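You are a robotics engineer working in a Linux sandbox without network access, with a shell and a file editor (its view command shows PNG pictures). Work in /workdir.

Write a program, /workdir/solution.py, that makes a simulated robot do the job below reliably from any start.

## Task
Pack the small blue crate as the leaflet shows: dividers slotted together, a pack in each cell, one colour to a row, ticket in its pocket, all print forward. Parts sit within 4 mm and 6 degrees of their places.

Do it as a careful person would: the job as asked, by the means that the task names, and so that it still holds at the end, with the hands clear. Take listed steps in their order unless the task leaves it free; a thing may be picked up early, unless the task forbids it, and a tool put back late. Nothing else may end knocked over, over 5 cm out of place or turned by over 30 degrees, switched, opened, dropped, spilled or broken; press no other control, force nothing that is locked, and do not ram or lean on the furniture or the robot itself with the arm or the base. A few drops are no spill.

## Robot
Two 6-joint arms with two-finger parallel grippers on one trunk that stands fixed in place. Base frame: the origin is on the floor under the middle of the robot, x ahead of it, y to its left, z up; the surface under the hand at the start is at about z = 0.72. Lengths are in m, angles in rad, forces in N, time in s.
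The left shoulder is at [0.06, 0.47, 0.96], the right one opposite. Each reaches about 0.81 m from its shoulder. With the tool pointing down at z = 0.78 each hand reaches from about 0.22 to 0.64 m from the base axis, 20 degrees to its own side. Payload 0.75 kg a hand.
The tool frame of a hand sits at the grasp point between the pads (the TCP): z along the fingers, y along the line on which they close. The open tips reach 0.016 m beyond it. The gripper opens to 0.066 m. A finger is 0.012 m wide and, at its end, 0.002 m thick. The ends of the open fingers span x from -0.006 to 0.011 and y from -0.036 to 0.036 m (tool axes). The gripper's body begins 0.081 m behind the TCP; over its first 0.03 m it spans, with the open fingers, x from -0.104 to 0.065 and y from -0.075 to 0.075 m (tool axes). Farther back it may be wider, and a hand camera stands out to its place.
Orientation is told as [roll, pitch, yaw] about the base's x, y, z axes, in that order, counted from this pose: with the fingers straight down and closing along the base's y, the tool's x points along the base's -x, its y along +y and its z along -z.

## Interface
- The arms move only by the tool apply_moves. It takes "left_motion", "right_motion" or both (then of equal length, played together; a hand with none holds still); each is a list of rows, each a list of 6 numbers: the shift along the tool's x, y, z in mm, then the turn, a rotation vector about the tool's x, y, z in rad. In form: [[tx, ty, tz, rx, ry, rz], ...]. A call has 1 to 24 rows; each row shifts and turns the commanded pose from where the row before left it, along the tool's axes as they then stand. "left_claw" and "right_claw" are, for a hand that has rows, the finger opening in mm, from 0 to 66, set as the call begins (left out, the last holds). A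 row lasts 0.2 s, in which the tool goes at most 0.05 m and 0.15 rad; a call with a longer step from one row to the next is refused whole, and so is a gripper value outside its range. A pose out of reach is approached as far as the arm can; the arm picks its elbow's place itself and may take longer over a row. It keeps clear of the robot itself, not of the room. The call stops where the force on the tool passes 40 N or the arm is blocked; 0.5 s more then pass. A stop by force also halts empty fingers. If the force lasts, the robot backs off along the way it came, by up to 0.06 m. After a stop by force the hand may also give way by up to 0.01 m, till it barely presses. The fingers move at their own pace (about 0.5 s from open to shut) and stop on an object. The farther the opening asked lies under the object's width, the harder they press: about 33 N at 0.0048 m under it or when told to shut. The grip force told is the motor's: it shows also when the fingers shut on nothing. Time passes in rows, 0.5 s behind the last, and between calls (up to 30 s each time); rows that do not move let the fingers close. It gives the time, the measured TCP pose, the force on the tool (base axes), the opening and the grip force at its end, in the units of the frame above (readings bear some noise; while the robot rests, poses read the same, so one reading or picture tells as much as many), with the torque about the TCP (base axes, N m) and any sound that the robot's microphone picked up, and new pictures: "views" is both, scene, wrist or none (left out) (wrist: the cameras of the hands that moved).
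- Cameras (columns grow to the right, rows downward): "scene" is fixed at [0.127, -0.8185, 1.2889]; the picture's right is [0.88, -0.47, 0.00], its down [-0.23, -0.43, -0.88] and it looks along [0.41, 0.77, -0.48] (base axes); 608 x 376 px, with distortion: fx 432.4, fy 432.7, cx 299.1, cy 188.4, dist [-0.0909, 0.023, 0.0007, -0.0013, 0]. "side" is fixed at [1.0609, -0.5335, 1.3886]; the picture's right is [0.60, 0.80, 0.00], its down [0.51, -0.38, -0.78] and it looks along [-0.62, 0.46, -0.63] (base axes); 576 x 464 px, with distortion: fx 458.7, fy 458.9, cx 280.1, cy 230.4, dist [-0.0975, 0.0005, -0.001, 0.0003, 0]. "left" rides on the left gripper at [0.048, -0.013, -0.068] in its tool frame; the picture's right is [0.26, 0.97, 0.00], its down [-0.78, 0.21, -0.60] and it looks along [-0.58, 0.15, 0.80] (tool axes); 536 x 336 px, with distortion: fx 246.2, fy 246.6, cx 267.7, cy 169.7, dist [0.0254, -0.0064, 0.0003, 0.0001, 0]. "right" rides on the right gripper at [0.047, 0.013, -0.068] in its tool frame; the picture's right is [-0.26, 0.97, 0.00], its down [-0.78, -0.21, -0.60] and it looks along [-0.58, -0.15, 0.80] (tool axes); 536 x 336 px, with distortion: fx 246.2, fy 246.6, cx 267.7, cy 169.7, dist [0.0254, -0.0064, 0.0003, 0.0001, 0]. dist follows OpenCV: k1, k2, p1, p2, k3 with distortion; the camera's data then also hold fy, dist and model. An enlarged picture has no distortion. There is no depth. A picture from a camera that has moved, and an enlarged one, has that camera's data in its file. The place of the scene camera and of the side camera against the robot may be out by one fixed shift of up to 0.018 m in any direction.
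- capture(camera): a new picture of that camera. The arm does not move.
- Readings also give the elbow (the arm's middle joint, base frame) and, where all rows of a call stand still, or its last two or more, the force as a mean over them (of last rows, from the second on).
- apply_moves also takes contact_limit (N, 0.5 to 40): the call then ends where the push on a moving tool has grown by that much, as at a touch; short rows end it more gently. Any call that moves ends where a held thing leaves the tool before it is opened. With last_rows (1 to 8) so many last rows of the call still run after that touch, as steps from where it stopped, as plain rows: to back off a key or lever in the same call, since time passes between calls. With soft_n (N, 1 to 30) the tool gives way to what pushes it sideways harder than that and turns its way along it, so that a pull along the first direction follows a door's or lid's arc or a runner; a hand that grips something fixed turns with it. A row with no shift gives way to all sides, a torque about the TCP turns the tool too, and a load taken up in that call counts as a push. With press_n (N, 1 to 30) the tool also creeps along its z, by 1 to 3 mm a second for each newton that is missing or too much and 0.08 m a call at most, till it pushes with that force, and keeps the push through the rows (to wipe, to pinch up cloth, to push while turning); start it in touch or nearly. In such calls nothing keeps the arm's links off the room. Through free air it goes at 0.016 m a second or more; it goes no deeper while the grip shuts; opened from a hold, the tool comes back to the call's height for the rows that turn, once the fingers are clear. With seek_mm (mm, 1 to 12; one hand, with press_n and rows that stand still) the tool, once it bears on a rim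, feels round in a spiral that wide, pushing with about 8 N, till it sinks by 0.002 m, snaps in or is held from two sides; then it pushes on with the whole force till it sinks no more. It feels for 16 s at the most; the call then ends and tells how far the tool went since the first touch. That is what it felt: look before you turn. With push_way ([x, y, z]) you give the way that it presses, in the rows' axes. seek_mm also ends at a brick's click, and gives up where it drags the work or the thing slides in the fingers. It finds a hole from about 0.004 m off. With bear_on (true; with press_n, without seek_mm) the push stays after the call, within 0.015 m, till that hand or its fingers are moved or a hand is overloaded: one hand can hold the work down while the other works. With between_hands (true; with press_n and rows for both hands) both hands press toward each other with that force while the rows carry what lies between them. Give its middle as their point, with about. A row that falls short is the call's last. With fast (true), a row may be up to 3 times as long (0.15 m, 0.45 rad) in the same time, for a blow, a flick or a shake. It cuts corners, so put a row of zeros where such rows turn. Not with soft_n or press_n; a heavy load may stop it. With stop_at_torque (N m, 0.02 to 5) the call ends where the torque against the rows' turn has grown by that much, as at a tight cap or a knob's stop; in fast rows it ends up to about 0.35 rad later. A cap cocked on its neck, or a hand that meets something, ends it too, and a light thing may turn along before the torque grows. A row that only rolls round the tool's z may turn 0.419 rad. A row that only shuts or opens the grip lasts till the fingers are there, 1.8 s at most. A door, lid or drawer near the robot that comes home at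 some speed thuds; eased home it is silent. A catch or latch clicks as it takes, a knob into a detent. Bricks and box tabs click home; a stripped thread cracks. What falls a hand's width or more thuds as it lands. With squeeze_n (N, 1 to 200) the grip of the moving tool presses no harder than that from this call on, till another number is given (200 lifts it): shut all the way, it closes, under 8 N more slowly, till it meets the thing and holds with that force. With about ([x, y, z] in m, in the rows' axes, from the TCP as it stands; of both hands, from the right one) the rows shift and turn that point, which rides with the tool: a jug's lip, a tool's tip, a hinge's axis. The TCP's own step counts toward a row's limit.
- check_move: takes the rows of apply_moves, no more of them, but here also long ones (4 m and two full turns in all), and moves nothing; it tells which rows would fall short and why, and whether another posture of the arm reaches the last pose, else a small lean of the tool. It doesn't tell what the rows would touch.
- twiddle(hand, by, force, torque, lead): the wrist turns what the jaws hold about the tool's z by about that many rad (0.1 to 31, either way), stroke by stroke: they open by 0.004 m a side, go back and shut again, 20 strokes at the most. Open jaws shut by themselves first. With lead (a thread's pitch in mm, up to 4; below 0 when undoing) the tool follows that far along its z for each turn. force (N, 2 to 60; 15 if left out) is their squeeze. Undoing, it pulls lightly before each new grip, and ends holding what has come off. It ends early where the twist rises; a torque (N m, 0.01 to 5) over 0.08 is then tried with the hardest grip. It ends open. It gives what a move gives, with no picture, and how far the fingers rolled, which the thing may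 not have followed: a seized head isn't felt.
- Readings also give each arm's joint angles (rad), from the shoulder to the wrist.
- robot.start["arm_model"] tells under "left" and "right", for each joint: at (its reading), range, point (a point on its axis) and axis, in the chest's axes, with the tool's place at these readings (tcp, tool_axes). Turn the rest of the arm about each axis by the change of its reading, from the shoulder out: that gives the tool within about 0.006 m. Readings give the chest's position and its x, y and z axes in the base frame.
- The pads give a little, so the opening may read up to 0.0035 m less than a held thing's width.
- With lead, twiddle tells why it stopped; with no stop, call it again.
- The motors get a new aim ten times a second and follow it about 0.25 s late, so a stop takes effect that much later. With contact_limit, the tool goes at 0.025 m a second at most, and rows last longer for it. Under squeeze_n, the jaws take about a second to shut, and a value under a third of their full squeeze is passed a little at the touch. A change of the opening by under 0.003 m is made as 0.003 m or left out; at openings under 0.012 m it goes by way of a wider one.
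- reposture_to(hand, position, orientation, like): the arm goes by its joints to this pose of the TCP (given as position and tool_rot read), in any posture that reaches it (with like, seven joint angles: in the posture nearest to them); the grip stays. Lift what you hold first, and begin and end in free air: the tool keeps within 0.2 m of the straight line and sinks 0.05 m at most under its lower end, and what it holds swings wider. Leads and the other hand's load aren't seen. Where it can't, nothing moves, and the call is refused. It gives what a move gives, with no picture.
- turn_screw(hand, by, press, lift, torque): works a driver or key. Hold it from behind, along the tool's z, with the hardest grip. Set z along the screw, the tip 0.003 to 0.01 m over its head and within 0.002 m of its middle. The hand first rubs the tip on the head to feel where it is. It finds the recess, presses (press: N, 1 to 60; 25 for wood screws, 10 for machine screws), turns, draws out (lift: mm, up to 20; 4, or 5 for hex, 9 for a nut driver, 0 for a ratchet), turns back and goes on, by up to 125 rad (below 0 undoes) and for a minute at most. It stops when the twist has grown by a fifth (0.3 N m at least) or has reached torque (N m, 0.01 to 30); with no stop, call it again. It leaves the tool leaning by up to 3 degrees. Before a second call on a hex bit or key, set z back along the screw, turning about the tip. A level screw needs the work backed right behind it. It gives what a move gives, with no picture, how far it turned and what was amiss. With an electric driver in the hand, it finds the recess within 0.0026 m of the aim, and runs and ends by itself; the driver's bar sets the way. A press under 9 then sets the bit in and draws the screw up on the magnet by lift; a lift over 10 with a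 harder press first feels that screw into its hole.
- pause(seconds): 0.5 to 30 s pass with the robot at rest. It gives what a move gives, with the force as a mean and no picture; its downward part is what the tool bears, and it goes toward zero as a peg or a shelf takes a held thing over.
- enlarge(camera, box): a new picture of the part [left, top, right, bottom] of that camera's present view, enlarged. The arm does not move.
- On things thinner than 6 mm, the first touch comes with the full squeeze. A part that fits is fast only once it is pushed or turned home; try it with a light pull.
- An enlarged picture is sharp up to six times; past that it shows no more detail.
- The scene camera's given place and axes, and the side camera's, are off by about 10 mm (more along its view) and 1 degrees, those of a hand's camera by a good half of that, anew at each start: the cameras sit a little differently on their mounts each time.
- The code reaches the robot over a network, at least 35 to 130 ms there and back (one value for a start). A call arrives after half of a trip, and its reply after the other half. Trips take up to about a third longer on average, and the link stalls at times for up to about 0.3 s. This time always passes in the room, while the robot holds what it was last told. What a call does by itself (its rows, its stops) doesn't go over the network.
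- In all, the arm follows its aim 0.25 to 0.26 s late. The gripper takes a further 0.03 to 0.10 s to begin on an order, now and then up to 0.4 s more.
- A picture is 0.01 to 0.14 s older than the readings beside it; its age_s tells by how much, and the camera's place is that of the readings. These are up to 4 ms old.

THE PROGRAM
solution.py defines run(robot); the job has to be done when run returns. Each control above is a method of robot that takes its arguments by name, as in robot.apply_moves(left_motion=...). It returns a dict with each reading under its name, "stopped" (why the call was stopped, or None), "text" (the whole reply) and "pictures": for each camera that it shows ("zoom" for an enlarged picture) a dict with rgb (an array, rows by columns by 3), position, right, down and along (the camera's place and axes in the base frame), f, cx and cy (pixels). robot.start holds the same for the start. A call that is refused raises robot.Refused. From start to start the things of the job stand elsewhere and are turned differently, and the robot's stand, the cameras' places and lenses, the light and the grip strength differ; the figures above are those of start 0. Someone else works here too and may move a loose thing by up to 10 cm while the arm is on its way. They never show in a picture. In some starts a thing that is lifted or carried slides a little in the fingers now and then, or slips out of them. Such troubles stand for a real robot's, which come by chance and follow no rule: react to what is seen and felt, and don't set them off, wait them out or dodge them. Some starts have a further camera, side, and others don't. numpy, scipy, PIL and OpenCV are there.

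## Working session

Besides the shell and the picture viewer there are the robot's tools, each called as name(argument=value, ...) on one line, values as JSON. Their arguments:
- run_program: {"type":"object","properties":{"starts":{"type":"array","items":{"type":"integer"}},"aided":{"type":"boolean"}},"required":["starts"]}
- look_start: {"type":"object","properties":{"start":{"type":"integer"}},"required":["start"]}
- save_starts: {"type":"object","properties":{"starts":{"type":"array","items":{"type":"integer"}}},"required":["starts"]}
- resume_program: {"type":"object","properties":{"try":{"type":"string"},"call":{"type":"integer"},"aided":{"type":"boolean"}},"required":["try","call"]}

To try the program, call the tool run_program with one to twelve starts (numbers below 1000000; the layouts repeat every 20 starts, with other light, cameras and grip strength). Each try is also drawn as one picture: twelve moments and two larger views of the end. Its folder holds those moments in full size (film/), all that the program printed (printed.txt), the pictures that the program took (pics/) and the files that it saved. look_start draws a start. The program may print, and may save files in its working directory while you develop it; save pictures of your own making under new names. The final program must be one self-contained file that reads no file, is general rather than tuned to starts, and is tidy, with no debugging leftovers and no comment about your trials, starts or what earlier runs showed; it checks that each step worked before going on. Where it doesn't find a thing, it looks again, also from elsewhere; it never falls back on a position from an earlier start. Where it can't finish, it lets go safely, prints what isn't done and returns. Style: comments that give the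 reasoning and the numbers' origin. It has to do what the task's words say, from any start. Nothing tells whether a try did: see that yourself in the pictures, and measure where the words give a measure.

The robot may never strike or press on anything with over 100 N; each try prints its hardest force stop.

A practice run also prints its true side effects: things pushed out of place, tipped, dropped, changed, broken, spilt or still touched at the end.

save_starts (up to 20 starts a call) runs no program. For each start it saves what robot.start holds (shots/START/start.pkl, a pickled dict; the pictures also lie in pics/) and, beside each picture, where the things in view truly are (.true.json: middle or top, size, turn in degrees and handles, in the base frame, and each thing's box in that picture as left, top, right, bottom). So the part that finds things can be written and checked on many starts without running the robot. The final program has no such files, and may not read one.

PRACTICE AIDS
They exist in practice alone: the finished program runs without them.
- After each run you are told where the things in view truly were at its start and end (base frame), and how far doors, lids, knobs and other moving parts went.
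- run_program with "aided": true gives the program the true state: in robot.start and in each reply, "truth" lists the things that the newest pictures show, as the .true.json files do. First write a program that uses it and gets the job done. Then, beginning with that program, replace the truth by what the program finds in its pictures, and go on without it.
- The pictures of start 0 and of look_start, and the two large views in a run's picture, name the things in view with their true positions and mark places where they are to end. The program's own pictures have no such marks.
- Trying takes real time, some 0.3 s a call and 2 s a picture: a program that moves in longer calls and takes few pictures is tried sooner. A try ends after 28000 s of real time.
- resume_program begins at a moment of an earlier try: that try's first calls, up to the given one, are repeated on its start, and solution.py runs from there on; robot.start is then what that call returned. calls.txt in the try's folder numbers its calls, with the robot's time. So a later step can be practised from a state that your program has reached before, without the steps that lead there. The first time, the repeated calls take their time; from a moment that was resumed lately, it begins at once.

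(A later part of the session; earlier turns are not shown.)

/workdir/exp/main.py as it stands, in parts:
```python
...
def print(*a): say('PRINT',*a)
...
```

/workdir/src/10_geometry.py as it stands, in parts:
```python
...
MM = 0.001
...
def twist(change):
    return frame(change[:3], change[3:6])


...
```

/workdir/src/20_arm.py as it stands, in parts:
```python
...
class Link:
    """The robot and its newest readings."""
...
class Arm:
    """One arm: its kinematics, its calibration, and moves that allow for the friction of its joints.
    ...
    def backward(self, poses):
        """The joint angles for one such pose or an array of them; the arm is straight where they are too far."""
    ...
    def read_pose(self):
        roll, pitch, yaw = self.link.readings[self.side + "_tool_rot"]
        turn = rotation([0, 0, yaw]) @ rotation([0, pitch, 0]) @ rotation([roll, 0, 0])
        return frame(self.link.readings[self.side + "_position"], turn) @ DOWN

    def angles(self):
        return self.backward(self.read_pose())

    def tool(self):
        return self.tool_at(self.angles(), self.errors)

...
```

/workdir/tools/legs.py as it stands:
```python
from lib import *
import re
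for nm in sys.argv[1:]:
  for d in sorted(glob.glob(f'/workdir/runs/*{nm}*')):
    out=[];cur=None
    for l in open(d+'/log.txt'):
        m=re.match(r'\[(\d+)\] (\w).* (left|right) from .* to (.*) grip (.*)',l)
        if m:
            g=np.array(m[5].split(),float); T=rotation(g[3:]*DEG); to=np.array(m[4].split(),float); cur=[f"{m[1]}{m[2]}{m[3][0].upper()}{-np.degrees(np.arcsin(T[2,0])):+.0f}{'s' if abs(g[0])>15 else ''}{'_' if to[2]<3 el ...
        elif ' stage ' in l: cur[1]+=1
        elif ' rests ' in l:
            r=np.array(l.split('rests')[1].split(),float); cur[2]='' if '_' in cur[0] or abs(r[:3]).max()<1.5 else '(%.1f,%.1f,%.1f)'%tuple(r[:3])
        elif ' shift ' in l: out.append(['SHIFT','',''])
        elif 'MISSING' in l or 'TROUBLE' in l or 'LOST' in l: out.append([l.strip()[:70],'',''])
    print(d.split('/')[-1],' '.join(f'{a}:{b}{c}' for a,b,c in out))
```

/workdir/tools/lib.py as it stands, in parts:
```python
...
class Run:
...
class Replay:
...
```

run_program(starts=[123,120,124,131])

```text
start 123: the program ran to its end; ended at 672 s after 334 calls; force stops 4, the hardest at 40 N; side effects: none; picture: runs/014_start123/film.png
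truly, at the start (base frame, m): small crate middle [0.553, 0.045, 0.764], turned -83.0 degrees; long divider middle [0.526, -0.178, 0.765], turned 5.0 degrees; short divider middle [0.532, -0.258, 0.765], turned 5.0 degrees; long divider middle [0.529, -0.218, 0.765], turned 5.0 degrees; short divider middle [0.536, -0.297, 0.765], turned 5.0 degrees; order ticket middle [0.539, -0.338, 0.766], turned 5.0 degrees; garlic pack middle [0.481, 0.4, 0.794], turned -73.0 degrees; garlic pack middle [0.588, 0.323, 0.794], turned -72.0 degrees; garlic pack middle [0.373, 0.477, 0.794], turned -75.0 degrees; salted pack middle [0.521, 0.526, 0.794], turned -69.0 degrees; salted pack middle [0.44, 0.274, 0.794], turned -70.0 degrees; salted pack middle [0.447, 0.502, 0.794], turned -72.0 degrees; chilli pack middle [0.407, 0.376, 0.794], turned -69.0 degrees; chilli pack middle [0.514, 0.299, 0.794], turned -75.0 degrees; chilli pack middle [0.555, 0.425, 0.794], turned -70.0 degrees; flavour tray middle [0.481, 0.4, 0.727], turned -72.0 degrees
truly, at the end (base frame, m): small crate middle [0.524, -0.137, 0.783], turned -174.0 degrees; long divider middle [0.527, -0.166, 0.788], turned 6.0 degrees; short divider middle [0.531, -0.276, 0.765], turned 8.0 degrees; long divider middle [0.526, -0.237, 0.765], turned 7.0 degrees; short divider middle [0.536, -0.316, 0.765], turned 8.0 degrees; order ticket middle [0.542, -0.359, 0.766], turned 8.0 degrees; garlic pack middle [0.481, 0.4, 0.794], turned -73.0 degrees; garlic pack middle [0.588, 0.323, 0.794], turned -72.0 degrees; garlic pack middle [0.373, 0.477, 0.794], turned -75.0 degrees; salted pack middle [0.521, 0.526, 0.794], turned -69.0 degrees; salted pack middle [0.44, 0.274, 0.794], turned -70.0 degrees; salted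 pack middle [0.447, 0.502, 0.794], turned -72.0 degrees; chilli pack middle [0.407, 0.376, 0.794], turned -69.0 degrees; chilli pack middle [0.514, 0.299, 0.794], turned -75.0 degrees; chilli pack middle [0.555, 0.425, 0.794], turned -70.0 degrees; flavour tray middle [0.481, 0.4, 0.727], turned -72.0 degrees
truly, parts that move: bench scale tare button slides from 0 (shut) to 2 (open) mm: -0 at the start, -0 to -0 on the way, -0 at the end
[208] TROUBLE the crate has been moved
[210] STOPPED stopped in row 10 (right hand): the force on the tool passed its limit at 40 N (the readings are from after the stop
[210] PRINT Setback: the right arm was stopped: stopped in row 10 (right hand): the force on the tool passed its limit at 40 N (th
[211] STOPPED stopped in row 10 (right hand): the force on the tool passed its limit at 40 N (the readings are from after the stop
[211] PRINT Setback: the right arm was stopped: stopped in row 10 (right hand): the force on the tool passed its limit at 40 N (th
[212] STOPPED stopped in row 8 (right hand): the force on the tool passed its limit at 40 N (the readings are from after the stop)
[212] PRINT Setback: the right arm was stopped: stopped in row 8 (right hand): the force on the tool passed its limit at 40 N (the
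[213] STOPPED stopped in row 7 (right hand): the force on the tool passed its limit at 40 N (the readings are from after the stop)
[213] PRINT Setback: the right arm was stopped: stopped in row 7 (right hand): the force on the tool passed its limit at 40 N (the
[273] PRINT Setback: the crate is not where it was.
[293] PRINT Setback: the crate is not where it was.
[313] PRINT Setback: the crate is not where it was.
[333] PRINT Setback: the crate is not where it was.
[334] PRINT Not done. Not in place: 2 x long divider, 2 x short divider, 3 x green pack, 3 x yellow pack, 3 x red pack, 1 x ticket

start 120: the program ran to its end; ended at 1193 s after 773 calls; force stops 0; side effects: none; picture: runs/014_start120/film.png
truly, at the start (base frame, m): small crate middle [0.526, -0.099, 0.764], turned -92.0 degrees; long divider middle [0.517, -0.31, 0.765], turned 8.0 degrees; short divider middle [0.528, -0.389, 0.765], turned 8.0 degrees; long divider middle [0.522, -0.349, 0.765], turned 8.0 degrees; short divider middle [0.533, -0.429, 0.765], turned 8.0 degrees; order ticket middle [0.539, -0.469, 0.766], turned 8.0 degrees; garlic pack middle [0.439, 0.251, 0.794], turned -78.0 degrees; garlic pack middle [0.54, 0.165, 0.794], turned -76.0 degrees; garlic pack middle [0.338, 0.336, 0.794], turned -79.0 degrees; salted pack middle [0.49, 0.373, 0.794], turned -73.0 degrees; salted pack middle [0.388, 0.128, 0.794], turned -75.0 degrees; salted pack middle [0.414, 0.355, 0.794], turned -76.0 degrees; chilli pack middle [0.363, 0.232, 0.794], turned -73.0 degrees; chilli pack middle [0.464, 0.147, 0.794], turned -79.0 degrees; chilli pack middle [0.515, 0.269, 0.794], turned -75.0 degrees; flavour tray middle [0.439, 0.251, 0.727], turned -76.0 degrees
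truly, at the end (base frame, m): small crate middle [0.395, -0.093, 0.764], turned -77.0 degrees; long divider middle [0.424, -0.086, 0.761], turned -77.0 degrees; short divider middle [0.41, -0.137, 0.761], turned 13.0 degrees; long divider middle [0.374, -0.098, 0.761], turned -77.0 degrees; short divider middle [0.389, -0.047, 0.761], turned 13.0 degrees; order ticket middle [0.315, -0.112, 0.796], turned -77.0 degrees; garlic pack middle [0.429, 0.01, 0.794], turned -77.0 degrees; garlic pack middle [0.449, -0.083, 0.794], turned -77.0 degrees; garlic pack middle [0.469, -0.171, 0.794], turned -77.0 degrees; salted pack middle [0.399, -0.09, 0.794], turned -77.0 degrees; salted pack middle [0.379, -0.002, 0.794], turned -77.0 degrees; salted pack middle [0.419, -0.182, 0.794], turned -77.0 degrees; chilli pack middle [0.37, -0.193, 0.794], turned -77.0 degrees; chilli pack middle [0.33, -0.013, 0.794], turned -77.0 degrees; chilli pack middle [0.35, -0.102, 0.794], turned -77.0 degrees; stiff open pouch middle [0.575, 0.76, 0.815], turned -95.0 degrees
truly, parts that move: bench scale power button slides from 0 (shut) to 2 (open) mm: -0 at the start, -0 to -0 on the way, -0 at the end; bench scale tare button slides from 0 (shut) to 2 (open) mm: -0 at the start, -0 to -0 on the way, -0 at the end
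[773] PRINT The crate is packed.

start 124: the program ran to its end; ended at 1967 s after 1220 calls; force stops 0; side effects: none; picture: runs/014_start124/film.png
truly, at the start (base frame, m): small crate middle [0.428, -0.103, 0.764], turned -86.0 degrees; long divider middle [0.442, -0.318, 0.765], turned -2.0 degrees; short divider middle [0.438, -0.398, 0.765], turned -2.0 degrees; long divider middle [0.44, -0.358, 0.765], turned -2.0 degrees; short divider middle [0.437, -0.438, 0.765], turned -2.0 degrees; order ticket middle [0.435, -0.479, 0.766], turned -2.0 degrees; garlic pack middle [0.392, 0.241, 0.794], turned -83.0 degrees; garlic pack middle [0.484, 0.146, 0.794], turned -82.0 degrees; garlic pack middle [0.299, 0.336, 0.794], turned -85.0 degrees; salted pack middle [0.454, 0.358, 0.794], turned -79.0 degrees; salted pack middle [0.329, 0.124, 0.794], turned -80.0 degrees; salted pack middle [0.376, 0.347, 0.794], turned -82.0 degrees; chilli pack middle [0.314, 0.23, 0.794], turned -79.0 degrees; chilli pack middle [0.407, 0.135, 0.794], turned -85.0 degrees; chilli pack middle [0.469, 0.252, 0.794], turned -80.0 degrees; flavour tray middle [0.392, 0.241, 0.727], turned -82.0 degrees
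truly, at the end (base frame, m): small crate middle [0.431, -0.1, 0.764], turned -85.0 degrees; long divider middle [0.41, -0.102, 0.761], turned 95.0 degrees; short divider middle [0.439, -0.145, 0.761], turned -175.0 degrees; long divider middle [0.461, -0.097, 0.761], turned 95.0 degrees; short divider middle [0.431, -0.054, 0.761], turned -175.0 degrees; order ticket middle [0.348, -0.109, 0.796], turned -85.0 degrees; garlic pack middle [0.486, -0.092, 0.794], turned -85.0 degrees; garlic pack middle [0.476, -0.003, 0.794], turned -84.0 degrees; garlic pack middle [0.495, -0.187, 0.794], turned -85.0 degrees; salted pack middle [0.444, -0.191, 0.794], turned -84.0 degrees; salted pack middle [0.436, -0.101, 0.794], turned -84.0 degrees; salted pack middle [0.427, -0.009, 0.794], turned -85.0 degrees; chilli pack middle [0.375, -0.014, 0.794], turned -85.0 degrees; chilli pack middle [0.392, -0.193, 0.794], turned -85.0 degrees; chilli pack middle [0.384, -0.106, 0.794], turned -85.0 degrees; divider stand middle [0.438, -0.4, 0.734], turned -92.0 degrees
truly, parts that move: bench scale power button slides from 0 (shut) to 2 (open) mm: -0 at the start, -0 to -0 on the way, -0 at the end; bench scale tare button slides from 0 (shut) to 2 (open) mm: -0 at the start, -0 to -0 on the way, -0 at the end
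[1032] PRINT Setback: a ticket is not where it was.
[1220] PRINT The crate is packed.

start 131: the program ran to its end; ended at 1257 s after 734 calls; force stops 0; side effects: none; picture: runs/014_start131/film.png
truly, at the start (base frame, m): small crate middle [0.469, 0.04, 0.764], turned -82.0 degrees; long divider middle [0.491, -0.177, 0.765], turned 14.0 degrees; short divider middle [0.511, -0.254, 0.765], turned 14.0 degrees; long divider middle [0.501, -0.215, 0.765], turned 14.0 degrees; short divider middle [0.521, -0.293, 0.765], turned 14.0 degrees; order ticket middle [0.531, -0.332, 0.766], turned 14.0 degrees; garlic pack middle [0.438, 0.385, 0.794], turned -83.0 degrees; garlic pack middle [0.53, 0.291, 0.794], turned -82.0 degrees; garlic pack middle [0.345, 0.48, 0.794], turned -85.0 degrees; salted pack middle [0.499, 0.502, 0.794], turned -79.0 degrees; salted pack middle [0.376, 0.268, 0.794], turned -80.0 degrees; salted pack middle [0.422, 0.491, 0.794], turned -82.0 degrees; chilli pack middle [0.36, 0.374, 0.794], turned -79.0 degrees; chilli pack middle [0.453, 0.279, 0.794], turned -85.0 degrees; chilli pack middle [0.515, 0.397, 0.794], turned -80.0 degrees; flavour tray middle [0.438, 0.385, 0.727], turned -82.0 degrees
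truly, at the end (base frame, m): small crate middle [0.386, 0.0, 0.764], turned -81.0 degrees; long divider middle [0.365, -0.003, 0.761], turned 99.0 degrees; short divider middle [0.383, 0.046, 0.761], turned 9.0 degrees; long divider middle [0.416, 0.005, 0.761], turned 99.0 degrees; short divider middle [0.398, -0.045, 0.761], turned 9.0 degrees; order ticket middle [0.306, -0.013, 0.796], turned -81.0 degrees; garlic pack middle [0.455, -0.082, 0.794], turned -81.0 degrees; garlic pack middle [0.426, 0.1, 0.794], turned -81.0 degrees; garlic pack middle [0.441, 0.009, 0.794], turned -80.0 degrees; salted pack middle [0.377, 0.093, 0.794], turned -81.0 degrees; salted pack middle [0.405, -0.089, 0.794], turned -81.0 degrees; salted pack middle [0.391, 0.002, 0.794], turned -82.0 degrees; chilli pack middle [0.339, -0.007, 0.794], turned -81.0 degrees; chilli pack middle [0.329, 0.083, 0.794], turned -81.0 degrees; chilli pack middle [0.354, -0.097, 0.794], turned -81.0 degrees; flavour tray middle [0.438, 0.385, 0.727], turned -82.0 degrees
truly, parts that move: bench scale tare button slides from 0 (shut) to 2 (open) mm: -0 at the start, -0 to -0 on the way, -0 at the end
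[734] PRINT The crate is packed.
```

```bash
cd /workdir; cut -c1-190 runs/014_start123/log.txt | grep -v "STOPPED\|PRINT" | head -42; python tools/legs.py 014_start120 014_start124 014_start131
```

```text
[1] EMPTY 0.0
[56] scene 0.6236686390532544 1054 -19.7 12.3 -0.1 -0.3 -0.6 -0.5
[56] side 0.6258234519104084 475 -12.9 -14.6 -0.3 -0.4 0.5 -0.1
[81] shift left 560.8 44.5 720.0 0.0 0.0 -83.4 -> 440.8 -3.5 720.0 0.0 0.0 -83.4 -75.0 -80.5 82.0 0.0 180.0 0.0
[101]    now 446.1 2.3 720.0 0.0 0.0 -81.7
[101] long divider right from 527.4 -179.5 730.5 0.1 -0.1 4.9 to 0.0 25.5 6.0 0.0 0.0 180.0 grip -4.1 0.0 57.1 176.1 -0.0 37.4
[108]    stands -2.0 0.8 0.2 -0.1 0.1 -0.0 0.76 0.21/85
[123]    aloft grip -4.6 0.0 -3.9 0.0 -0.2 0.0 0.87 0.54/545 0.72/296 0.78/939 0.79/749 0.56/545 print 0.00
[134]    stage 0 0.8 -1.3 5.5 -0.1 -0.2 -0.0 | grip -3.9 0.0 -4.1 0.0 -0.4 0.0 0.78 0.44/509 0.82/327 0.75/951 0.80/768 0.60/622 print 0.00
[143]    stage 0 0.6 0.6 -0.0 0.4 0.0 0.0 | grip -3.8 0.0 -4.4 -0.0 -0.4 0.0 0.76 0.40/487 0.83/327 0.76/961 0.80/736 0.62/646 print 0.00
[152]    stage 1 0.3 0.5 1.7 0.6 0.2 -0.0 | grip -3.7 -0.0 -4.4 -0.0 -0.4 0.0 0.76 0.48/431 0.78/290 0.75/942 0.78/679 0.63/670 print 0.00
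[157]    stage 2 2.0 2.3 2.5 1.3 -4.9 0.7 | grip -3.1 -0.0 -4.5 0.0 -4.4 0.0 0.70 0.47/405 0.81/295 0.81/961 0.76/580 0.65/667 print 0.00
[163]    stage 1 0.5 -2.7 1.3 -0.3 -2.7 -0.1 | grip -2.4 0.0 -4.7 0.0 -6.9 0.0 0.76 0.47/458 0.78/282 0.78/971 0.78/659 0.62/659 print 0.00
[174]    stage 0 0.1 -2.7 6.2 -0.2 -0.5 0.2 | grip -2.6 0.0 -4.2 0.0 -7.0 -0.0 0.72 0.38/513 0.79/319 0.78/988 0.73/754 0.62/631 print 0.00
[185]    stage 0 -0.0 -0.9 0.5 0.2 -0.5 -0.1 | grip -2.3 0.0 -5.0 0.0 -7.3 0.0 0.71 0.40/494 0.79/306 0.77/963 0.77/743 0.62/644 print 0.00
[192]    stage 1 0.8 -0.4 0.5 0.0 -0.9 -0.0 | grip -2.1 -0.0 -4.5 0.0 -8.1 0.0 0.70 0.45/462 0.76/258 0.77/941 0.77/667 0.62/672 print 0.00
[197]    stage 2 1.6 1.2 2.4 0.6 -4.8 0.5 | grip -1.1 0.0 -4.4 0.0 -12.8 0.0 0.63 0.35/421 0.80/267 0.80/954 0.69/571 0.62/655 print 0.00
[208] CRATE LOST [(np.float64(0.03), np.int64(10)), (np.float64(0.09), np.int64(108)), (np.float64(0.07), np.int64(66)), (np.float64(0.05), np.int64(50))]
[208] CRATE LOST [(np.float64(0.03), np.int64(10)), (np.float64(0.09), np.int64(108)), (np.float64(0.07), np.int64(66)), (np.float64(0.05), np.int64(50))]
[208] TROUBLE the crate has been moved
[225]    put back 8.6 -7.5 -16.1 1.9 2.6 -0.5
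[233]    put back 6.9 -5.1 -16.5 1.6 2.3 -0.3
[241]    put back 7.6 -4.7 -16.5 1.5 2.3 0.0
[249]    put back 8.2 -5.4 -16.4 1.3 2.2 -0.0
[271] CRATE LOST [(np.float64(0.06), np.int64(63)), (np.float64(0.01), np.int64(7))]
[271] CRATE LOST [(np.float64(0.26), np.int64(249)), (np.float64(0.23), np.int64(87))]
[271] CRATE LOST [(np.float64(0.26), np.int64(249)), (np.float64(0.23), np.int64(87))]
[272] CRATE LOST [(np.float64(0.26), np.int64(249)), (np.float64(0.23), np.int64(87))]
[291] CRATE LOST [(np.float64(0.06), np.int64(63)), (np.float64(0.01), np.int64(11))]
[291] CRATE LOST [(np.float64(0.3), np.int64(344)), (np.float64(0.22), np.int64(90))]
[291] CRATE LOST [(np.float64(0.3), np.int64(344)), (np.float64(0.22), np.int64(90))]
[292] CRATE LOST [(np.float64(0.3), np.int64(344)), (np.float64(0.22), np.int64(90))]
[311] CRATE LOST [(np.float64(0.05), np.int64(59)), (np.float64(0.01), np.int64(10))]
[311] CRATE LOST [(np.float64(0.31), np.int64(352)), (np.float64(0.18), np.int64(74))]
[311] CRATE LOST [(np.float64(0.31), np.int64(352)), (np.float64(0.18), np.int64(74))]
[312] CRATE LOST [(np.float64(0.31), np.int64(352)), (np.float64(0.18), np.int64(74))]
[331] CRATE LOST [(np.float64(0.06), np.int64(64)), (np.float64(0.01), np.int64(12))]
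[331] CRATE LOST [(np.float64(0.23), np.int64(227)), (np.float64(0.23), np.int64(86))]
[331] CRATE LOST [(np.float64(0.23), np.int64(227)), (np.float64(0.23), np.int64(86))]
[332] CRATE LOST [(np.float64(0.23), np.int64(227)), (np.float64(0.23), np.int64(86))]
014_start120 SHIFT: 97lR:4 143lR:4 189sR:3 226sR:3 261gL+12:3 301gL+36:5 350gL_:1 372gR-24:3 415yL+12:3 455yL+24s:3 492yL_:1 514yR-24:3 557rL:3 599rL+24:3 637rL_:1 661rR-24:3 709tR:3
014_start124 107lR:10 187lR:6 240sR-12:3 280sR:3 321gL+24s:3 362gL_:1 383gR-12:4 432gL_:1 461gR:3 509yL+24:4 557yR-12:1 587yR-36:11 720yR:1 748yL_:1 775yR:3 820rL+12:3 863rL+36:3 904rL_:1 928rR:9 1029tR:0 1100tR:5 1176tR:1
014_start131 SHIFT: 96lR+12:4 137lR+12:4 171sR:3 200sR+12:4 246gL+24:3 280gL+36s:3 316gL:4 354yL+12:3 388yL+36:4 426yL:3 458rL+12:3 494rL:7 546rL:1 572rL:1 592rL+24:3 623tR:3 674yR:1 698rR:1
```

View /workdir/runs/014_start123/film.png

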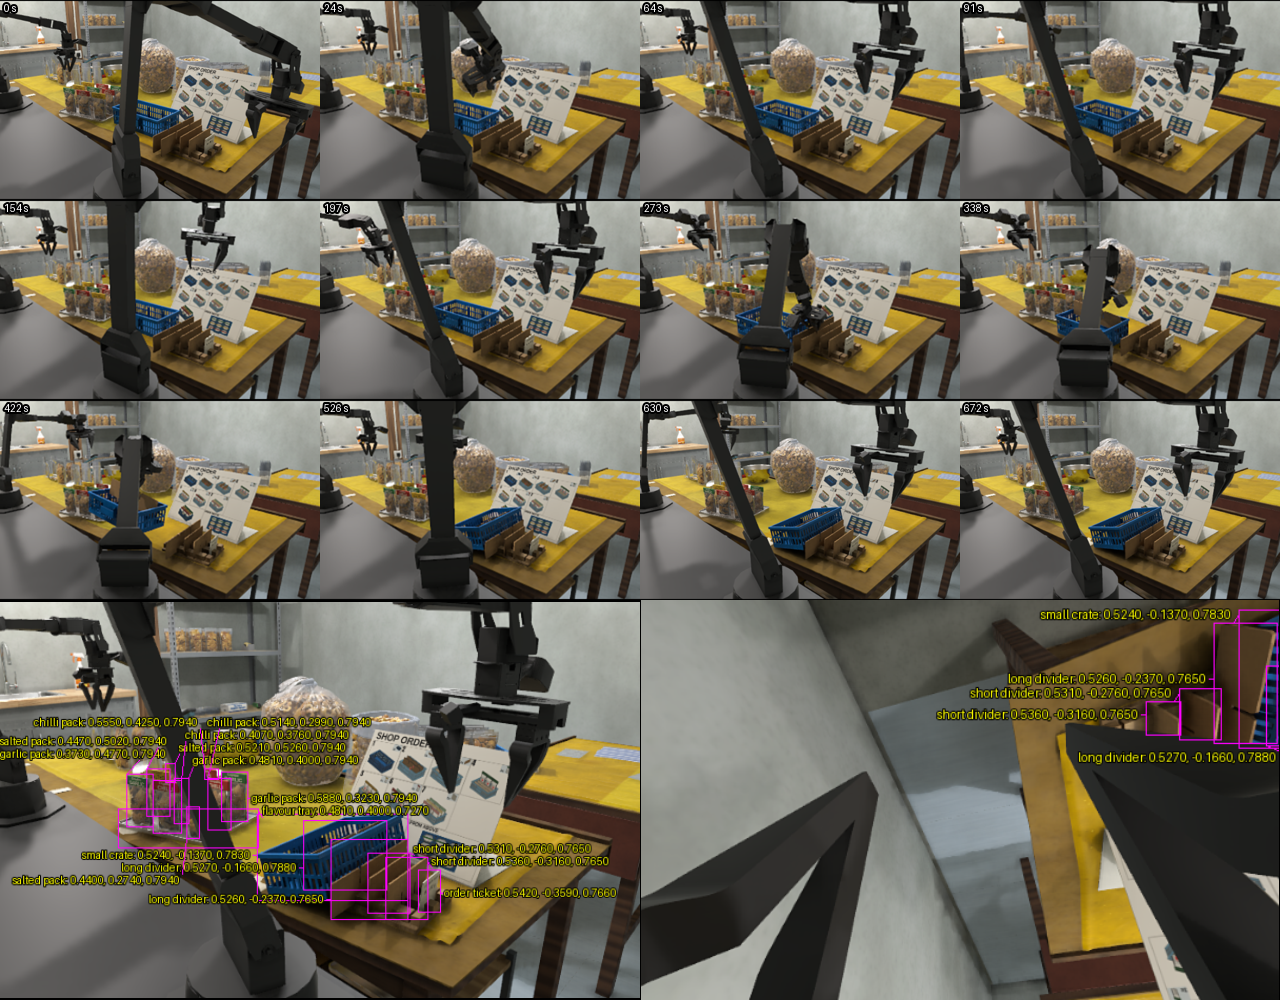

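```bash
cd /workdir; cat > tools/x4.py <<'E'
from lib import *
R=Run(sys.argv[1]); h=sys.argv[2]; n0,n1=int(sys.argv[3]),int(sys.argv[4])
L=Link(Replay(R)); a=Arm(L,h); a.errors=R.D['states'][0]['arms'][h][0]
print('lead_errors',[S['arms'][h][1]*1000 for S in R.D['states'] if S['n']<=n0][-1], 'crank',a.crank)
cmd=a.command; lastq=None
for n,name,k,r in R.calls:
    L.readings.update(r)
    if h+'_motion' not in k: continue
    C=[]
    for row in k[h+'_motion']: cmd=cmd@twist(np.r_[np.array(row[:3])*MM,row[3:]]); C.append(cmd)
    if r['stopped']: cmd=a.read_pose()
    q=a.angles()
    if n0<=n<=n1:
        qf=a.backward(C[-1]); qc=a.backward(C[-2]) if len(C)>1 else qf
        print(n,len(C),'q',q[[1,2,4]].round(2),'cmd-q0',((qc-lastq)*1000).round().astype(int),'moved',((q-lastq)*1000).round().astype(int),'cmd-q',((qc-q)*1000).round().astype(int),'rest-q',((qf-q)*1000).round().astype(int)[1:3],(a.tool()[:3,3]*1000).round(1))
    lastq=q
E
python tools/x4.py 014_start123 right 123 204
```

```text
lead_errors [[  3.46 -12.66  12.    -5.25 -14.92  -0.07]
 [  5.14 -10.46  16.     0.26 -11.64   4.38]] crank 0.195938145906771
124 11 q [0.94 0.74 1.26] cmd-q0 [  10    3  232   14 -228  -94] moved [   0    6  210   24 -185  -82] cmd-q [  9  -3  22 -10 -43 -12] rest-q [-28  14] [469.2  -3.  871.6]
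125 7 q [0.94 0.75 1.25] cmd-q0 [ 10 -56  22 -30 -48 -17] moved [  3  -2   5 -10 -11 -10] cmd-q [  7 -54  17 -20 -37  -7] rest-q [-28   9] [470.   -2.5 870.9]
126 6 q [0.94 0.72 1.26] cmd-q0 [ -2 -55  -1 -20 -36  -6] moved [ -5   1 -25  -2  13   1] cmd-q [  3 -56  24 -18 -48  -8] rest-q [-30  32] [474.6  -2.8 878. ]
127 6 q [0.94 0.74 1.26] cmd-q0 [ 12 -57  49 -16 -53  -8] moved [ 4 -2 11  1 -2  2] cmd-q [  8 -55  38 -17 -51 -10] rest-q [-30  30] [471.4  -2.3 875.5]
128 6 q [0.94 0.74 1.26] cmd-q0 [  4 -55  40 -17 -53 -11] moved [-1  0  2  3  0 -2] cmd-q [  5 -55  37 -20 -53  -8] rest-q [-29  29] [471.1  -2.7 875. ]
129 6 q [0.93 0.74 1.25] cmd-q0 [  5 -55  38 -21 -55  -8] moved [ 0 -2  4  1 -7 -1] cmd-q [  5 -53  33 -22 -48  -7] rest-q [-27  25] [471.6  -2.3 875.1]
130 6 q [0.94 0.72 1.27] cmd-q0 [  5 -52  32 -23 -46  -6] moved [  0   4 -22  -5  13   5] cmd-q [  5 -56  54 -17 -59 -11] rest-q [-30  46] [473.5  -1.7 879.3]
135 7 q [0.94 0.72 1.26] cmd-q0 [  9 -23  38  -6 -44  -5] moved [ 1 -3  5  4 -3 -1] cmd-q [  9 -20  33 -10 -41  -4] rest-q [-20  25] [472.6  -1.  879.8]
136 6 q [0.95 0.75 1.26] cmd-q0 [  4   6  38 -19 -45  -6] moved [-1 10 26  0 -7  5] cmd-q [  5  -4  13 -19 -37 -10] rest-q [-30   5] [469.3  -4.7 865. ]
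137 7 q [0.95 0.73 1.26] cmd-q0 [ 10 -59  -9 -21 -37 -13] moved [ -1   1 -22   2   7  -6] cmd-q [ 10 -60  13 -22 -45  -8] rest-q [-34  21] [471.7  -2.3 871.9]
138 6 q [0.94 0.73 1.26] cmd-q0 [ 10 -63  33 -24 -47  -8] moved [ 1 -2  3 -5  0  1] cmd-q [ 10 -61  30 -19 -47  -9] rest-q [-35  22] [471.7  -3.1 871.7]
139 6 q [0.94 0.73 1.26] cmd-q0 [ 10 -62  32 -18 -49  -9] moved [ 0 -2 -5  1  0 -1] cmd-q [ 10 -60  36 -19 -49  -8] rest-q [-34  28] [472.2  -2.1 874.3]
144 14 q [0.96 0.78 1.21] cmd-q0 [  5  14  76   7 -99 -27] moved [  0  21  56  17 -56 -22] cmd-q [  5  -7  20 -10 -43  -6] rest-q [-32  12] [468.7  -3.5 845.8]
145 7 q [0.96 0.78 1.2 ] cmd-q0 [  9 -62  13 -29 -48  -8] moved [ 0 -5 -7 -9 -4 -6] cmd-q [  9 -58  20 -20 -45  -1] rest-q [-32  20] [471.8  -2.8 850.5]
146 6 q [0.95 0.79 1.2 ] cmd-q0 [  9 -58  30 -20 -47   6] moved [ 3 -5 12 -3 -5 12] cmd-q [  7 -53  18 -17 -42  -7] rest-q [-27  10] [470.1  -3.2 849.5]
147 6 q [0.95 0.78 1.2 ] cmd-q0 [ -2 -51  -1 -15 -41 -17] moved [ -3  -2  -8   3   0 -10] cmd-q [  1 -49   7 -18 -41  -6] rest-q [-23  15] [472.7  -2.5 854.1]
148 6 q [0.97 0.75 1.22] cmd-q0 [  9   5  24 -18 -41  -5] moved [  1  15 -27  -2  23   9] cmd-q [  9 -10  51 -16 -64 -14] rest-q [-36  43] [472.5  -2.  853.1]
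153 13 q [0.98 0.81 1.16] cmd-q0 [   5   14   74   10 -101  -30] moved [ -6  10  53  30 -60 -32] cmd-q [ 11   4  21 -19 -40   3] rest-q [-22  13] [472.2  -3.2 833.4]
158 16 q [0.99 0.7  1.27] cmd-q0 [  39   20 -115 -125   88  114] moved [  29   19 -107 -102  108  104] cmd-q [ 10   2  -8 -22 -20  10] rest-q [-24   0] [469.3  -1.9 847.6]
159 6 q [1.   0.68 1.27] cmd-q0 [ 10 -50 -13 -26 -38  -2] moved [  0   1 -19  -7   0   0] cmd-q [ 10 -52   6 -20 -38  -2] rest-q [-26  14] [472.9   0.1 852.8]
164 8 q [1.06 0.49 1.44] cmd-q0 [  25   42 -158  -60  130   69] moved [  17   62 -193  -39  174   66] cmd-q [  8 -20  35 -21 -44   3] rest-q [-46  43] [467.4   2.3 870.7]
165 6 q [1.04 0.5  1.43] cmd-q0 [ -1 -81  63 -24 -71 -11] moved [ -4 -14  11  -3 -15  -8] cmd-q [  4 -66  53 -21 -56  -3] rest-q [-40  45] [471.5   1.7 876.4]
166 6 q [1.04 0.53 1.41] cmd-q0 [ 13 -67  57 -22 -58  -2] moved [  5  -4  30  -3 -13  -1] cmd-q [  9 -63  26 -20 -45  -2] rest-q [-37  18] [467.9   1.2 869.2]
167 6 q [1.04 0.52 1.41] cmd-q0 [  4 -61   0 -19 -40   5] moved [-1  0 -5  4 -2  1] cmd-q [  5 -61   5 -24 -37   4] rest-q [-35  13] [468.9   2.3 871.1]
168 6 q [1.04 0.5  1.42] cmd-q0 [ 10 -58  -1 -25 -34  -1] moved [ -1  -2 -21  -3   9   5] cmd-q [ 10 -56  20 -22 -43  -6] rest-q [-30  28] [471.1   3.3 878.9]
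169 6 q [1.03 0.51 1.42] cmd-q0 [ 10 -55  42 -22 -44  -8] moved [ 4 -4  5 -2  0 -1] cmd-q [  7 -51  37 -20 -44  -7] rest-q [-25  29] [469.2   4.2 879.7]
170 6 q [1.04 0.49 1.43] cmd-q0 [ -3 -23  39 -19 -45  -8] moved [ -8   6 -13   3   7  -6] cmd-q [  5 -29  52 -22 -52  -1] rest-q [-29  44] [472.7   1.8 880.3]
175 7 q [1.04 0.48 1.44] cmd-q0 [ 14 -54  47 -19 -47  16] moved [  7   0 -14   2   9  17] cmd-q [  6 -54  61 -21 -56  -1] rest-q [-28  53] [469.5   5.5 884.8]
176 7 q [1.04 0.5  1.43] cmd-q0 [ -3 -55  74 -24 -62 -17] moved [ -8   3  19  -1 -10 -11] cmd-q [  5 -59  55 -23 -53  -6] rest-q [-33  47] [472.3   0.7 876.5]
177 6 q [1.05 0.49 1.44] cmd-q0 [ 16 -61  59 -25 -56  -5] moved [  7   4 -11  -3   8   2] cmd-q [  9 -65  69 -21 -64  -8] rest-q [-39  61] [469.3   3.4 877.3]
178 6 q [1.04 0.51 1.42] cmd-q0 [ -1 -68  76 -21 -69  -8] moved [ -2  -4  25  -2 -13  -2] cmd-q [  2 -64  51 -20 -56  -6] rest-q [-38  43] [469.5   1.  872. ]
179 6 q [1.05 0.52 1.42] cmd-q0 [ 10 -65  47 -19 -55  -5] moved [ 1  3  6  3 -2 -3] cmd-q [ 10 -68  42 -22 -54  -2] rest-q [-42  34] [468.1   0.9 868.4]
180 6 q [1.04 0.51 1.42] cmd-q0 [ 10 -70  37 -23 -53   5] moved [ 2 -7 -5 -3 -2  7] cmd-q [  7 -63  42 -20 -51  -2] rest-q [-37  34] [468.8   2.7 874.3]
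181 6 q [1.04 0.51 1.42] cmd-q0 [ -2 -61  40 -19 -50 -10] moved [-5  1 -6  4  1 -5] cmd-q [  4 -62  45 -23 -51  -5] rest-q [-36  37] [471.3   1.6 875.7]
186 14 q [1.07 0.55 1.37] cmd-q0 [ 13   7  88 -19 -99 -15] moved [  3  30  43   2 -48 -14] cmd-q [ 11 -23  46 -21 -51  -1] rest-q [-49  38] [468.9   1.2 844.6]
187 6 q [1.05 0.57 1.37] cmd-q0 [ 12 -84  55 -24 -59   5] moved [  3 -23  16  -3  -5   1] cmd-q [  9 -61  39 -21 -54   4] rest-q [-35  31] [468.3   2.2 853.7]
188 6 q [1.04 0.58 1.35] cmd-q0 [  5 -59  40 -22 -57  -2] moved [ -1  -3  12  -3 -17  -1] cmd-q [  5 -56  28 -19 -40  -1] rest-q [-30  20] [470.1   2.2 852.3]
193 13 q [1.06 0.6  1.33] cmd-q0 [ 13  28  35 -25 -63  -3] moved [  1  21  16  -4 -24  -9] cmd-q [ 12   6  19 -21 -39   6] rest-q [-20  11] [469.3   1.1 834.1]
198 16 q [1.13 0.45 1.58] cmd-q0 [  37  110 -135  -98  250  100] moved [  24   64 -143  -69  255   88] cmd-q [ 12  46   8 -29  -4  12] rest-q [21 16] [446.2 -18.3 833.7]
199 10 q [1.13 0.46 1.59] cmd-q0 [ 12  46  24 -27 -30 -10] moved [ 2  0  3 -7  7 -8] cmd-q [ 10  47  21 -20 -37  -2] rest-q [21 13] [445.2 -20.1 832.7]
200 10 q [1.15 0.42 1.61] cmd-q0 [ 10  47  13 -20 -37  -2] moved [ -2  19 -35   4  23   2] cmd-q [ 12  28  49 -24 -59  -4] rest-q [ 2 49] [445.5 -20.1 832.2]
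201 10 q [1.12 0.48 1.58] cmd-q0 [ 12  28  56 -24 -59  -4] moved [  0 -31  63  -1 -35  -2] cmd-q [ 11  59  -7 -23 -25  -2] rest-q [ 33 -15] [444.1 -21.4 831.6]
202 10 q [1.12 0.47 1.58] cmd-q0 [ 11  59 -23 -23 -25  -2] moved [  0   9 -18   0   2   2] cmd-q [ 11  50  -5 -23 -27  -4] rest-q [24  3] [445.4 -19.8 831.6]
203 10 q [1.13 0.45 1.59] cmd-q0 [ 11  50  -5 -23 -27  -4] moved [  0   8 -16   0  12  -1] cmd-q [ 10  41  11 -23 -39  -3] rest-q [16 19] [445.1 -19.9 831.4]
204 10 q [1.13 0.45 1.59] cmd-q0 [ 10  41  27 -23 -39  -3] moved [ 0  2 -4  0  4  3] cmd-q [ 10  39  31 -23 -43  -5] rest-q [14 23] [444.8 -20.1 831.3]
```

```bash
cd /workdir; cat > tools/lg.sh <<'E'
# lg.sh run from to
awk -v a=$2 -v b=$3 '{n=substr($1,2)+0; if(n>=a&&n<=b) print}' /workdir/runs/*$1/log.txt | sed -E 's/-0\.0/0/g; s/\.0( |$)/\1/g; s/ 0\./ ./g; s/ -0\./ -./g; s/  +/ /g; s/np\.[a-z0-9]*//g' | cut -c1-${4:-150}
E
sh tools/lg.sh 014_start124 509 748 125; sh tools/lg.sh 014_start124 928 1220 125
```

```text
[509] judged green pack .61 [ 1.3 -.2 2.1 .1 -.2 .2]
[509] yellow pack left from 380.2 343 725.7 .1 -.1 -82.2 to -92 0 6 0 0 0 grip -4.1 0 127.1 0 156 0
[516] stands .6 -.1 .8 -.1 -.1 -.4 .80 .40/87
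[527] aloft grip .6 0 1.5 0 -.7 0 .73 .26/81 .65/208 .80/346 .78/469 .79/672 print .00
[534] stage 0 -2.7 -.4 -2.1 -.2 1.1 .1 | grip .1 0 1.6 0 -1.5 0 .87 .26/94 .68/167 .79/334 .81/490 .78/642 print .00
[539] stage 0 -1 .9 -2.7 .2 .5 .3 | grip .1 0 1.1 0 -1.7 0 .82 .26/84 .67/168 .76/328 .81/490 .81/679 print .00
[544] stage 1 .1 -1 -2.1 .2 .1 -.2 | grip .1 0 1.3 0 -1.4 0 .82 .26/71 .67/111 .74/291 .81/488 .79/648 print .00
[549] stage 2 .9 -.1 -.3 .2 .3 0 | grip .2 0 1.2 0 -1.5 0 .82 .28/70 .74/110 .78/329 .80/487 .79/649 print .00
[556] stands 2.3 -1.5 -.9 -.3 -.3 -.5 .79 .47/229
[557] judged yellow pack .89 [ 3.2 -1.5 .3 -. -. -.5]
[557] yellow pack right from 425.3 -14.9 726.3 0 0 -85.9 to -92 0 6 0 0 0 grip 2.1 0 127.8 0 -168 0
[567] stands -.3 .7 .2 0 0 0 .82 .49/108
[573] aloft grip .1 0 -1.2 0 -.8 0 .85 .34/45 .77/154 .70/510 .71/443 .76/349 print .00
[579] stage 2 .1 .8 .6 .1 -.3 .1 | grip -.7 0 -1.1 0 -.6 0 .79 .33/42 .79/158 .70/518 .67/408 .74/344 print .00
[586] stands 1.3 -1.3 -.4 -.2 .2 0 .80 .49/107
[587] judged yellow pack .50 [ 1.1 -.1 1.7 -. -.1 .1]
[587] yellow pack right from 330.3 120 725.2 -.1 -.1 -80.8 to 0 0 6 0 0 0 grip 5.9 0 126.1 0 -144 0
[591] stands -1.2 .1 .4 0 .1 -.1 .85 .34/66
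[601] aloft grip -3 0 1.2 0 -.8 0 .73 .37/97 .73/199 .67/540 .80/437 .54/218 print .00
[609] stage 0 1.2 0 .8 .1 -.1 .1 | grip -3.2 0 1.6 0 -.7 0 .60 .20/77 .74/178 .68/532 .84/461 .70/266 print .00
[614] stage 1 1.6 1.3 2.7 .1 -.3 -.4 | grip -3.2 0 1.7 0 -.7 0 .62 .20/71 .77/161 .72/543 .83/458 .72/326 print .00
[625] stage 2 2.6 -.6 -.3 -.1 -.3 0 | grip -3.4 0 1.7 0 -.8 0 .65 .32/49 .87/119 .68/544 .85/478 .76/420 print .00
[636] stage 2 3 -.8 -.1 -.2 -.5 -.1 | grip -3.8 0 1.5 0 -.5 0 .69 .31/50 .87/119 .73/555 .84/481 .75/413 print .00
[647] stage 2 2.3 -1.3 -.7 -.3 -.2 -.2 | grip -3.2 0 1.7 0 -.5 0 .63 .30/49 .85/113 .70/552 .83/473 .75/414 print .00
[658] stage 2 3.5 -1.3 -.7 -.1 -.5 -.1 | grip -2.9 0 2 0 -.4 0 .59 .23/48 .88/116 .69/549 .84/479 .76/421 print .00
[669] stage 2 2.9 .8 .1 .1 -.9 -.2 | grip -3.8 0 1.8 0 0 0 .69 .40/44 .90/121 .70/536 .85/475 .74/409 print .00
[680] stage 2 3 .2 0 .1 -.7 -.1 | grip -4.1 0 1.8 0 .4 0 .63 .37/47 .88/121 .66/539 .86/484 .76/421 print .00
[691] stage 2 3.1 .5 .3 .1 -.7 .1 | grip -4.7 0 1.9 0 .7 0 .64 .37/49 .88/121 .71/545 .85/482 .75/408 print .00
[701] stage 2 6.4 -.1 1.5 .2 -1.9 -.3 | grip -4 0 4.1 0 2.6 0 .71 .27/54 .86/118 .70/547 .88/487 .75/411 print .00
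[712] stage 2 .3 -.2 1.8 0 -.2 0 | grip -4.8 0 3 0 2.7 0 .71 .47/65 .90/128 .70/542 .86/482 .77/399 print .00
[719] stands -2.8 .7 -.9 .2 .4 -.4 .86 .24/142
[720] judged yellow pack .84 [-2.3 .3 2.4 .2 .1 -.4]
[720] yellow pack right from 434.7 -100.4 728.4 .3 0 -85.7 to 0 0 6 0 0 0 grip 0 0 128 0 180 0
[727] stands -2.6 -.4 -.2 -.1 0 .1 .77 .54/94
[734] aloft grip -.1 0 -.7 0 .1 0 .90 .89/27 .73/113 .74/557 .77/446 .76/358 print .00
[740] stage 2 .1 .1 .7 0 .3 .3 | grip -.1 0 -.8 0 .1 0 .87 .17/26 .73/91 .73/550 .75/434 .71/346 print .00
[747] stands .1 .6 .6 0 -.3 -.2 .81 .47/87
[748] judged yellow pack .71 [ .2 .7 2.7 .1 -. .2]
[748] yellow pack left from 457.4 353 726.3 -.2 -.2 -79.7 to -104 -158.1 0 0 0 165.3 grip 0 0 128 0 180 0
[928] red pack right from 268 -1.7 720.7 .1 0 100.2 to 92 -51 6 0 0 0 grip 0 0 128 0 180 0
[934] stands -.2 -.4 .2 0 0 -.4 .86 .83/63
[946] aloft grip 1 0 -.6 0 -.2 0 .67 .23/72 .94/34 .68/389 .87/393 .28/178 print .00
[951] stage 0 .8 1.3 2 .4 .3 0 | grip .9 0 -.4 0 -.2 0 .88 .29/38 .86/18 .71/395 .83/352 .35/181 print .00
[956] stage 1 1.9 -.5 2.7 .2 0 -.1 | grip .8 0 -.3 0 -.1 0 .85 .27/35 1.00/24 .73/375 .84/349 .51/207 print .00
[961] stage 2 1.4 -1.9 -.2 -.3 -.1 .2 | grip .6 0 -.9 0 .3 0 .86 .37/24 .85/23 .73/393 .85/345 .66/203 print .00
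[972] stage 2 2.3 -1.3 -1.3 -.2 -.3 0 | grip .9 0 -1.2 0 .5 0 .75 .18/21 .76/22 .72/392 .84/346 .66/205 print .00
[977] stage 2 2.5 -1.1 -2.5 -.1 -.7 .5 | grip .9 0 -2.5 0 1.5 0 .87 .46/20 .68/25 .72/402 .84/345 .66/200 print .00
[988] stage 2 1.6 -2 -1.5 -.3 0 .1 | grip .9 0 -2.5 0 1.4 0 .75 .18/24 .64/21 .71/387 .84/348 .66/197 print .00
[999] stage 2 2.8 -3.3 -1.8 -.4 -.4 .1 | grip .9 0 -2.9 0 1.5 0 1.00 1.00/20 .79/19 .73/391 .84/346 .63/192 print .00
[1010] stage 2 1.8 -2 -1.3 -.3 -.1 -.1 | grip .9 0 -2.9 0 1.5 0 .83 .18/20 .72/26 .73/388 .85/354 .68/198 print .00
[1021] stage 2 1.3 -1.4 -.7 -.2 0 .1 | grip .9 0 -3 0 1.5 0 .83 .18/24 .69/27 .72/404 .82/342 .67/196 print .00
[1028] stands -2 .9 -.5 .3 .2 -.2 .86 .36/117
[1029] judged red pack .22 [-0.6 -.6 .2 .1 .1 -.1]
[1029] ticket right from 430.1 -482.2 729.5 1.2 -.1 -2.1 to 0 -88 40 0 0 0 grip 0 0 68 0 180 0
[1032] stands -.4 -4.1 0 -.7 0 -.2 .36 .12/16
[1032] PRINT Setback: a ticket is not where it was.
[1047] inspected .82 .79/404 print .64
[1047] judged green pack .46 [-0.6 -1.7 .1 -.1 . .7]
[1047] inspected .78 .73/397 print 1.27
[1047] judged green pack .57 [-2.2 .4 . -.1 -.1 -.4]
[1047] inspected .79 .76/389 print .83
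[1047] judged green pack .34 [ 1.3 .1 .4 -. .1 .2]
[1047] inspected .75 .58/311 print .68
[1047] judged yellow pack .29 [ 1.2 -.1 . .1 -. .4]
[1047] inspected .79 .50/279 print 1.01
[1047] judged yellow pack .37 [ 1.3 .8 . .1 -.1 .2]
[1047] inspected .76 .65/292 print .25
[1047] judged yellow pack .20 [ .4 .7 . .1 -. .5]
[1047] inspected .84 .71/367 print .66
[1047] judged red pack .37 [ 1.2 -.9 . . -. .3]
[1047] inspected .79 .67/348 print .68
[1047] judged red pack .53 [ 1.6 -1.4 -.2 -. . .5]
[1047] inspected .82 .78/302 print .40
[1047] judged red pack .63 [-2.5 -.4 . -. . .1]
[1100] ticket right from 430.1 -483.8 729.5 2.6 0 -3.2 to 0 -88 40 0 0 0 grip 0 0 68 0 180 0
[1105] stands -.5 -2.5 -.2 -1.5 0 .3 .47 .29/21
[1119] aloft grip .5 0 -1 0 -.1 0 .68 .49/80 .49/22 .71/395 .82/385 .67/249 print .00
[1130] stage 0 1.2 -2.4 .2 0 -.3 -.1 | grip .6 0 -.8 0 -.2 0 .89 .49/100 .27/10 .74/401 .79/352 .70/272 print .00
[1141] stage 0 2 -.8 -.3 0 -.3 .2 | grip .6 0 -.9 0 -.1 0 .94 .60/102 .36/8 .73/390 .80/358 .71/272 print .00
[1152] stage 0 1 -.2 .5 .1 -.2 -.1 | grip .4 0 -1.2 0 0 0 .91 .56/103 .34/10 .72/393 .79/356 .71/268 print .00
[1158] stage 1 .9 -.6 2.6 .2 .1 0 | grip .5 0 -1 0 .1 0 .92 .27/47 .88/7 .69/351 .81/338 .71/257 print .00
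[1168] stage 2 .8 -.5 1.3 .2 -.1 .1 | grip .6 0 -1.1 0 .2 0 .93 .26/38 .80/8 .69/340 .80/334 .70/247 print .00
[1175] stands -.8 1.1 -.7 -2.7 0 0 .75 .20/76
[1176] judged ticket .85 [-0. 2.2 2.6 -2.5 -.1 .1]
[1176] ticket right from 347.1 -110.4 762.6 -2.1 1.8 -85.2 to 0 -88 40 0 0 0 grip 0 0 68 0 180 0
[1181] stands -.5 1.2 -.9 1.1 .1 -.1 .71 .26/79
[1191] aloft grip .3 0 -1.3 0 -.2 0 .89 .22/31 1.00/7 .71/360 .80/325 .64/241 print .00
[1198] stage 2 1.6 -.4 .5 .2 -.3 .1 | grip .4 0 -1.6 0 .1 0 .90 .25/37 .67/6 .69/333 .82/346 .70/253 print .00
[1205] stands 0 0 -1.7 -.6 .3 -.2 .78 .15/84
[1206] judged ticket .45 [ 1.6 .2 .8 -.4 -. -. ]
[1220] inspected .83 .77/400 print .64
[1220] judged green pack .49 [-0.5 -1.9 .3 -.1 . .7]
[1220] inspected .83 .80/406 print 1.26
[1220] judged green pack .56 [-2.2 .4 .2 -.1 -.2 -.3]
[1220] inspected .77 .74/378 print .83
[1220] judged green pack .40 [ 1.6 . .4 -.1 -.2 . ]
[1220] inspected .73 .52/314 print .67
[1220] judged yellow pack .31 [ 1.2 -.3 .1 -. -.1 .2]
[1220] inspected .71 .56/333 print .99
[1220] judged yellow pack .40 [ 1.4 .7 .1 .1 -.1 .2]
[1220] inspected .80 .72/300 print .56
[1220] judged yellow pack .15 [ .3 .5 .1 .1 -.1 .3]
[1220] inspected .84 .72/387 print .66
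[1220] judged red pack .38 [ 1.1 -1. .1 -. -. .3]
[1220] inspected .79 .66/343 print .68
[1220] judged red pack .40 [ 1.3 -.9 .1 -. -. -.4]
[1220] inspected .84 .80/308 print .40
[1220] judged red pack .61 [-2.4 -.4 .1 . .1 . ]
[1220] inspected .86 .74/270 print .05
[1220] judged ticket .46 [ 1.8 . .1 -.3 . -. ]
[1220] PRINT The crate is packed.
```

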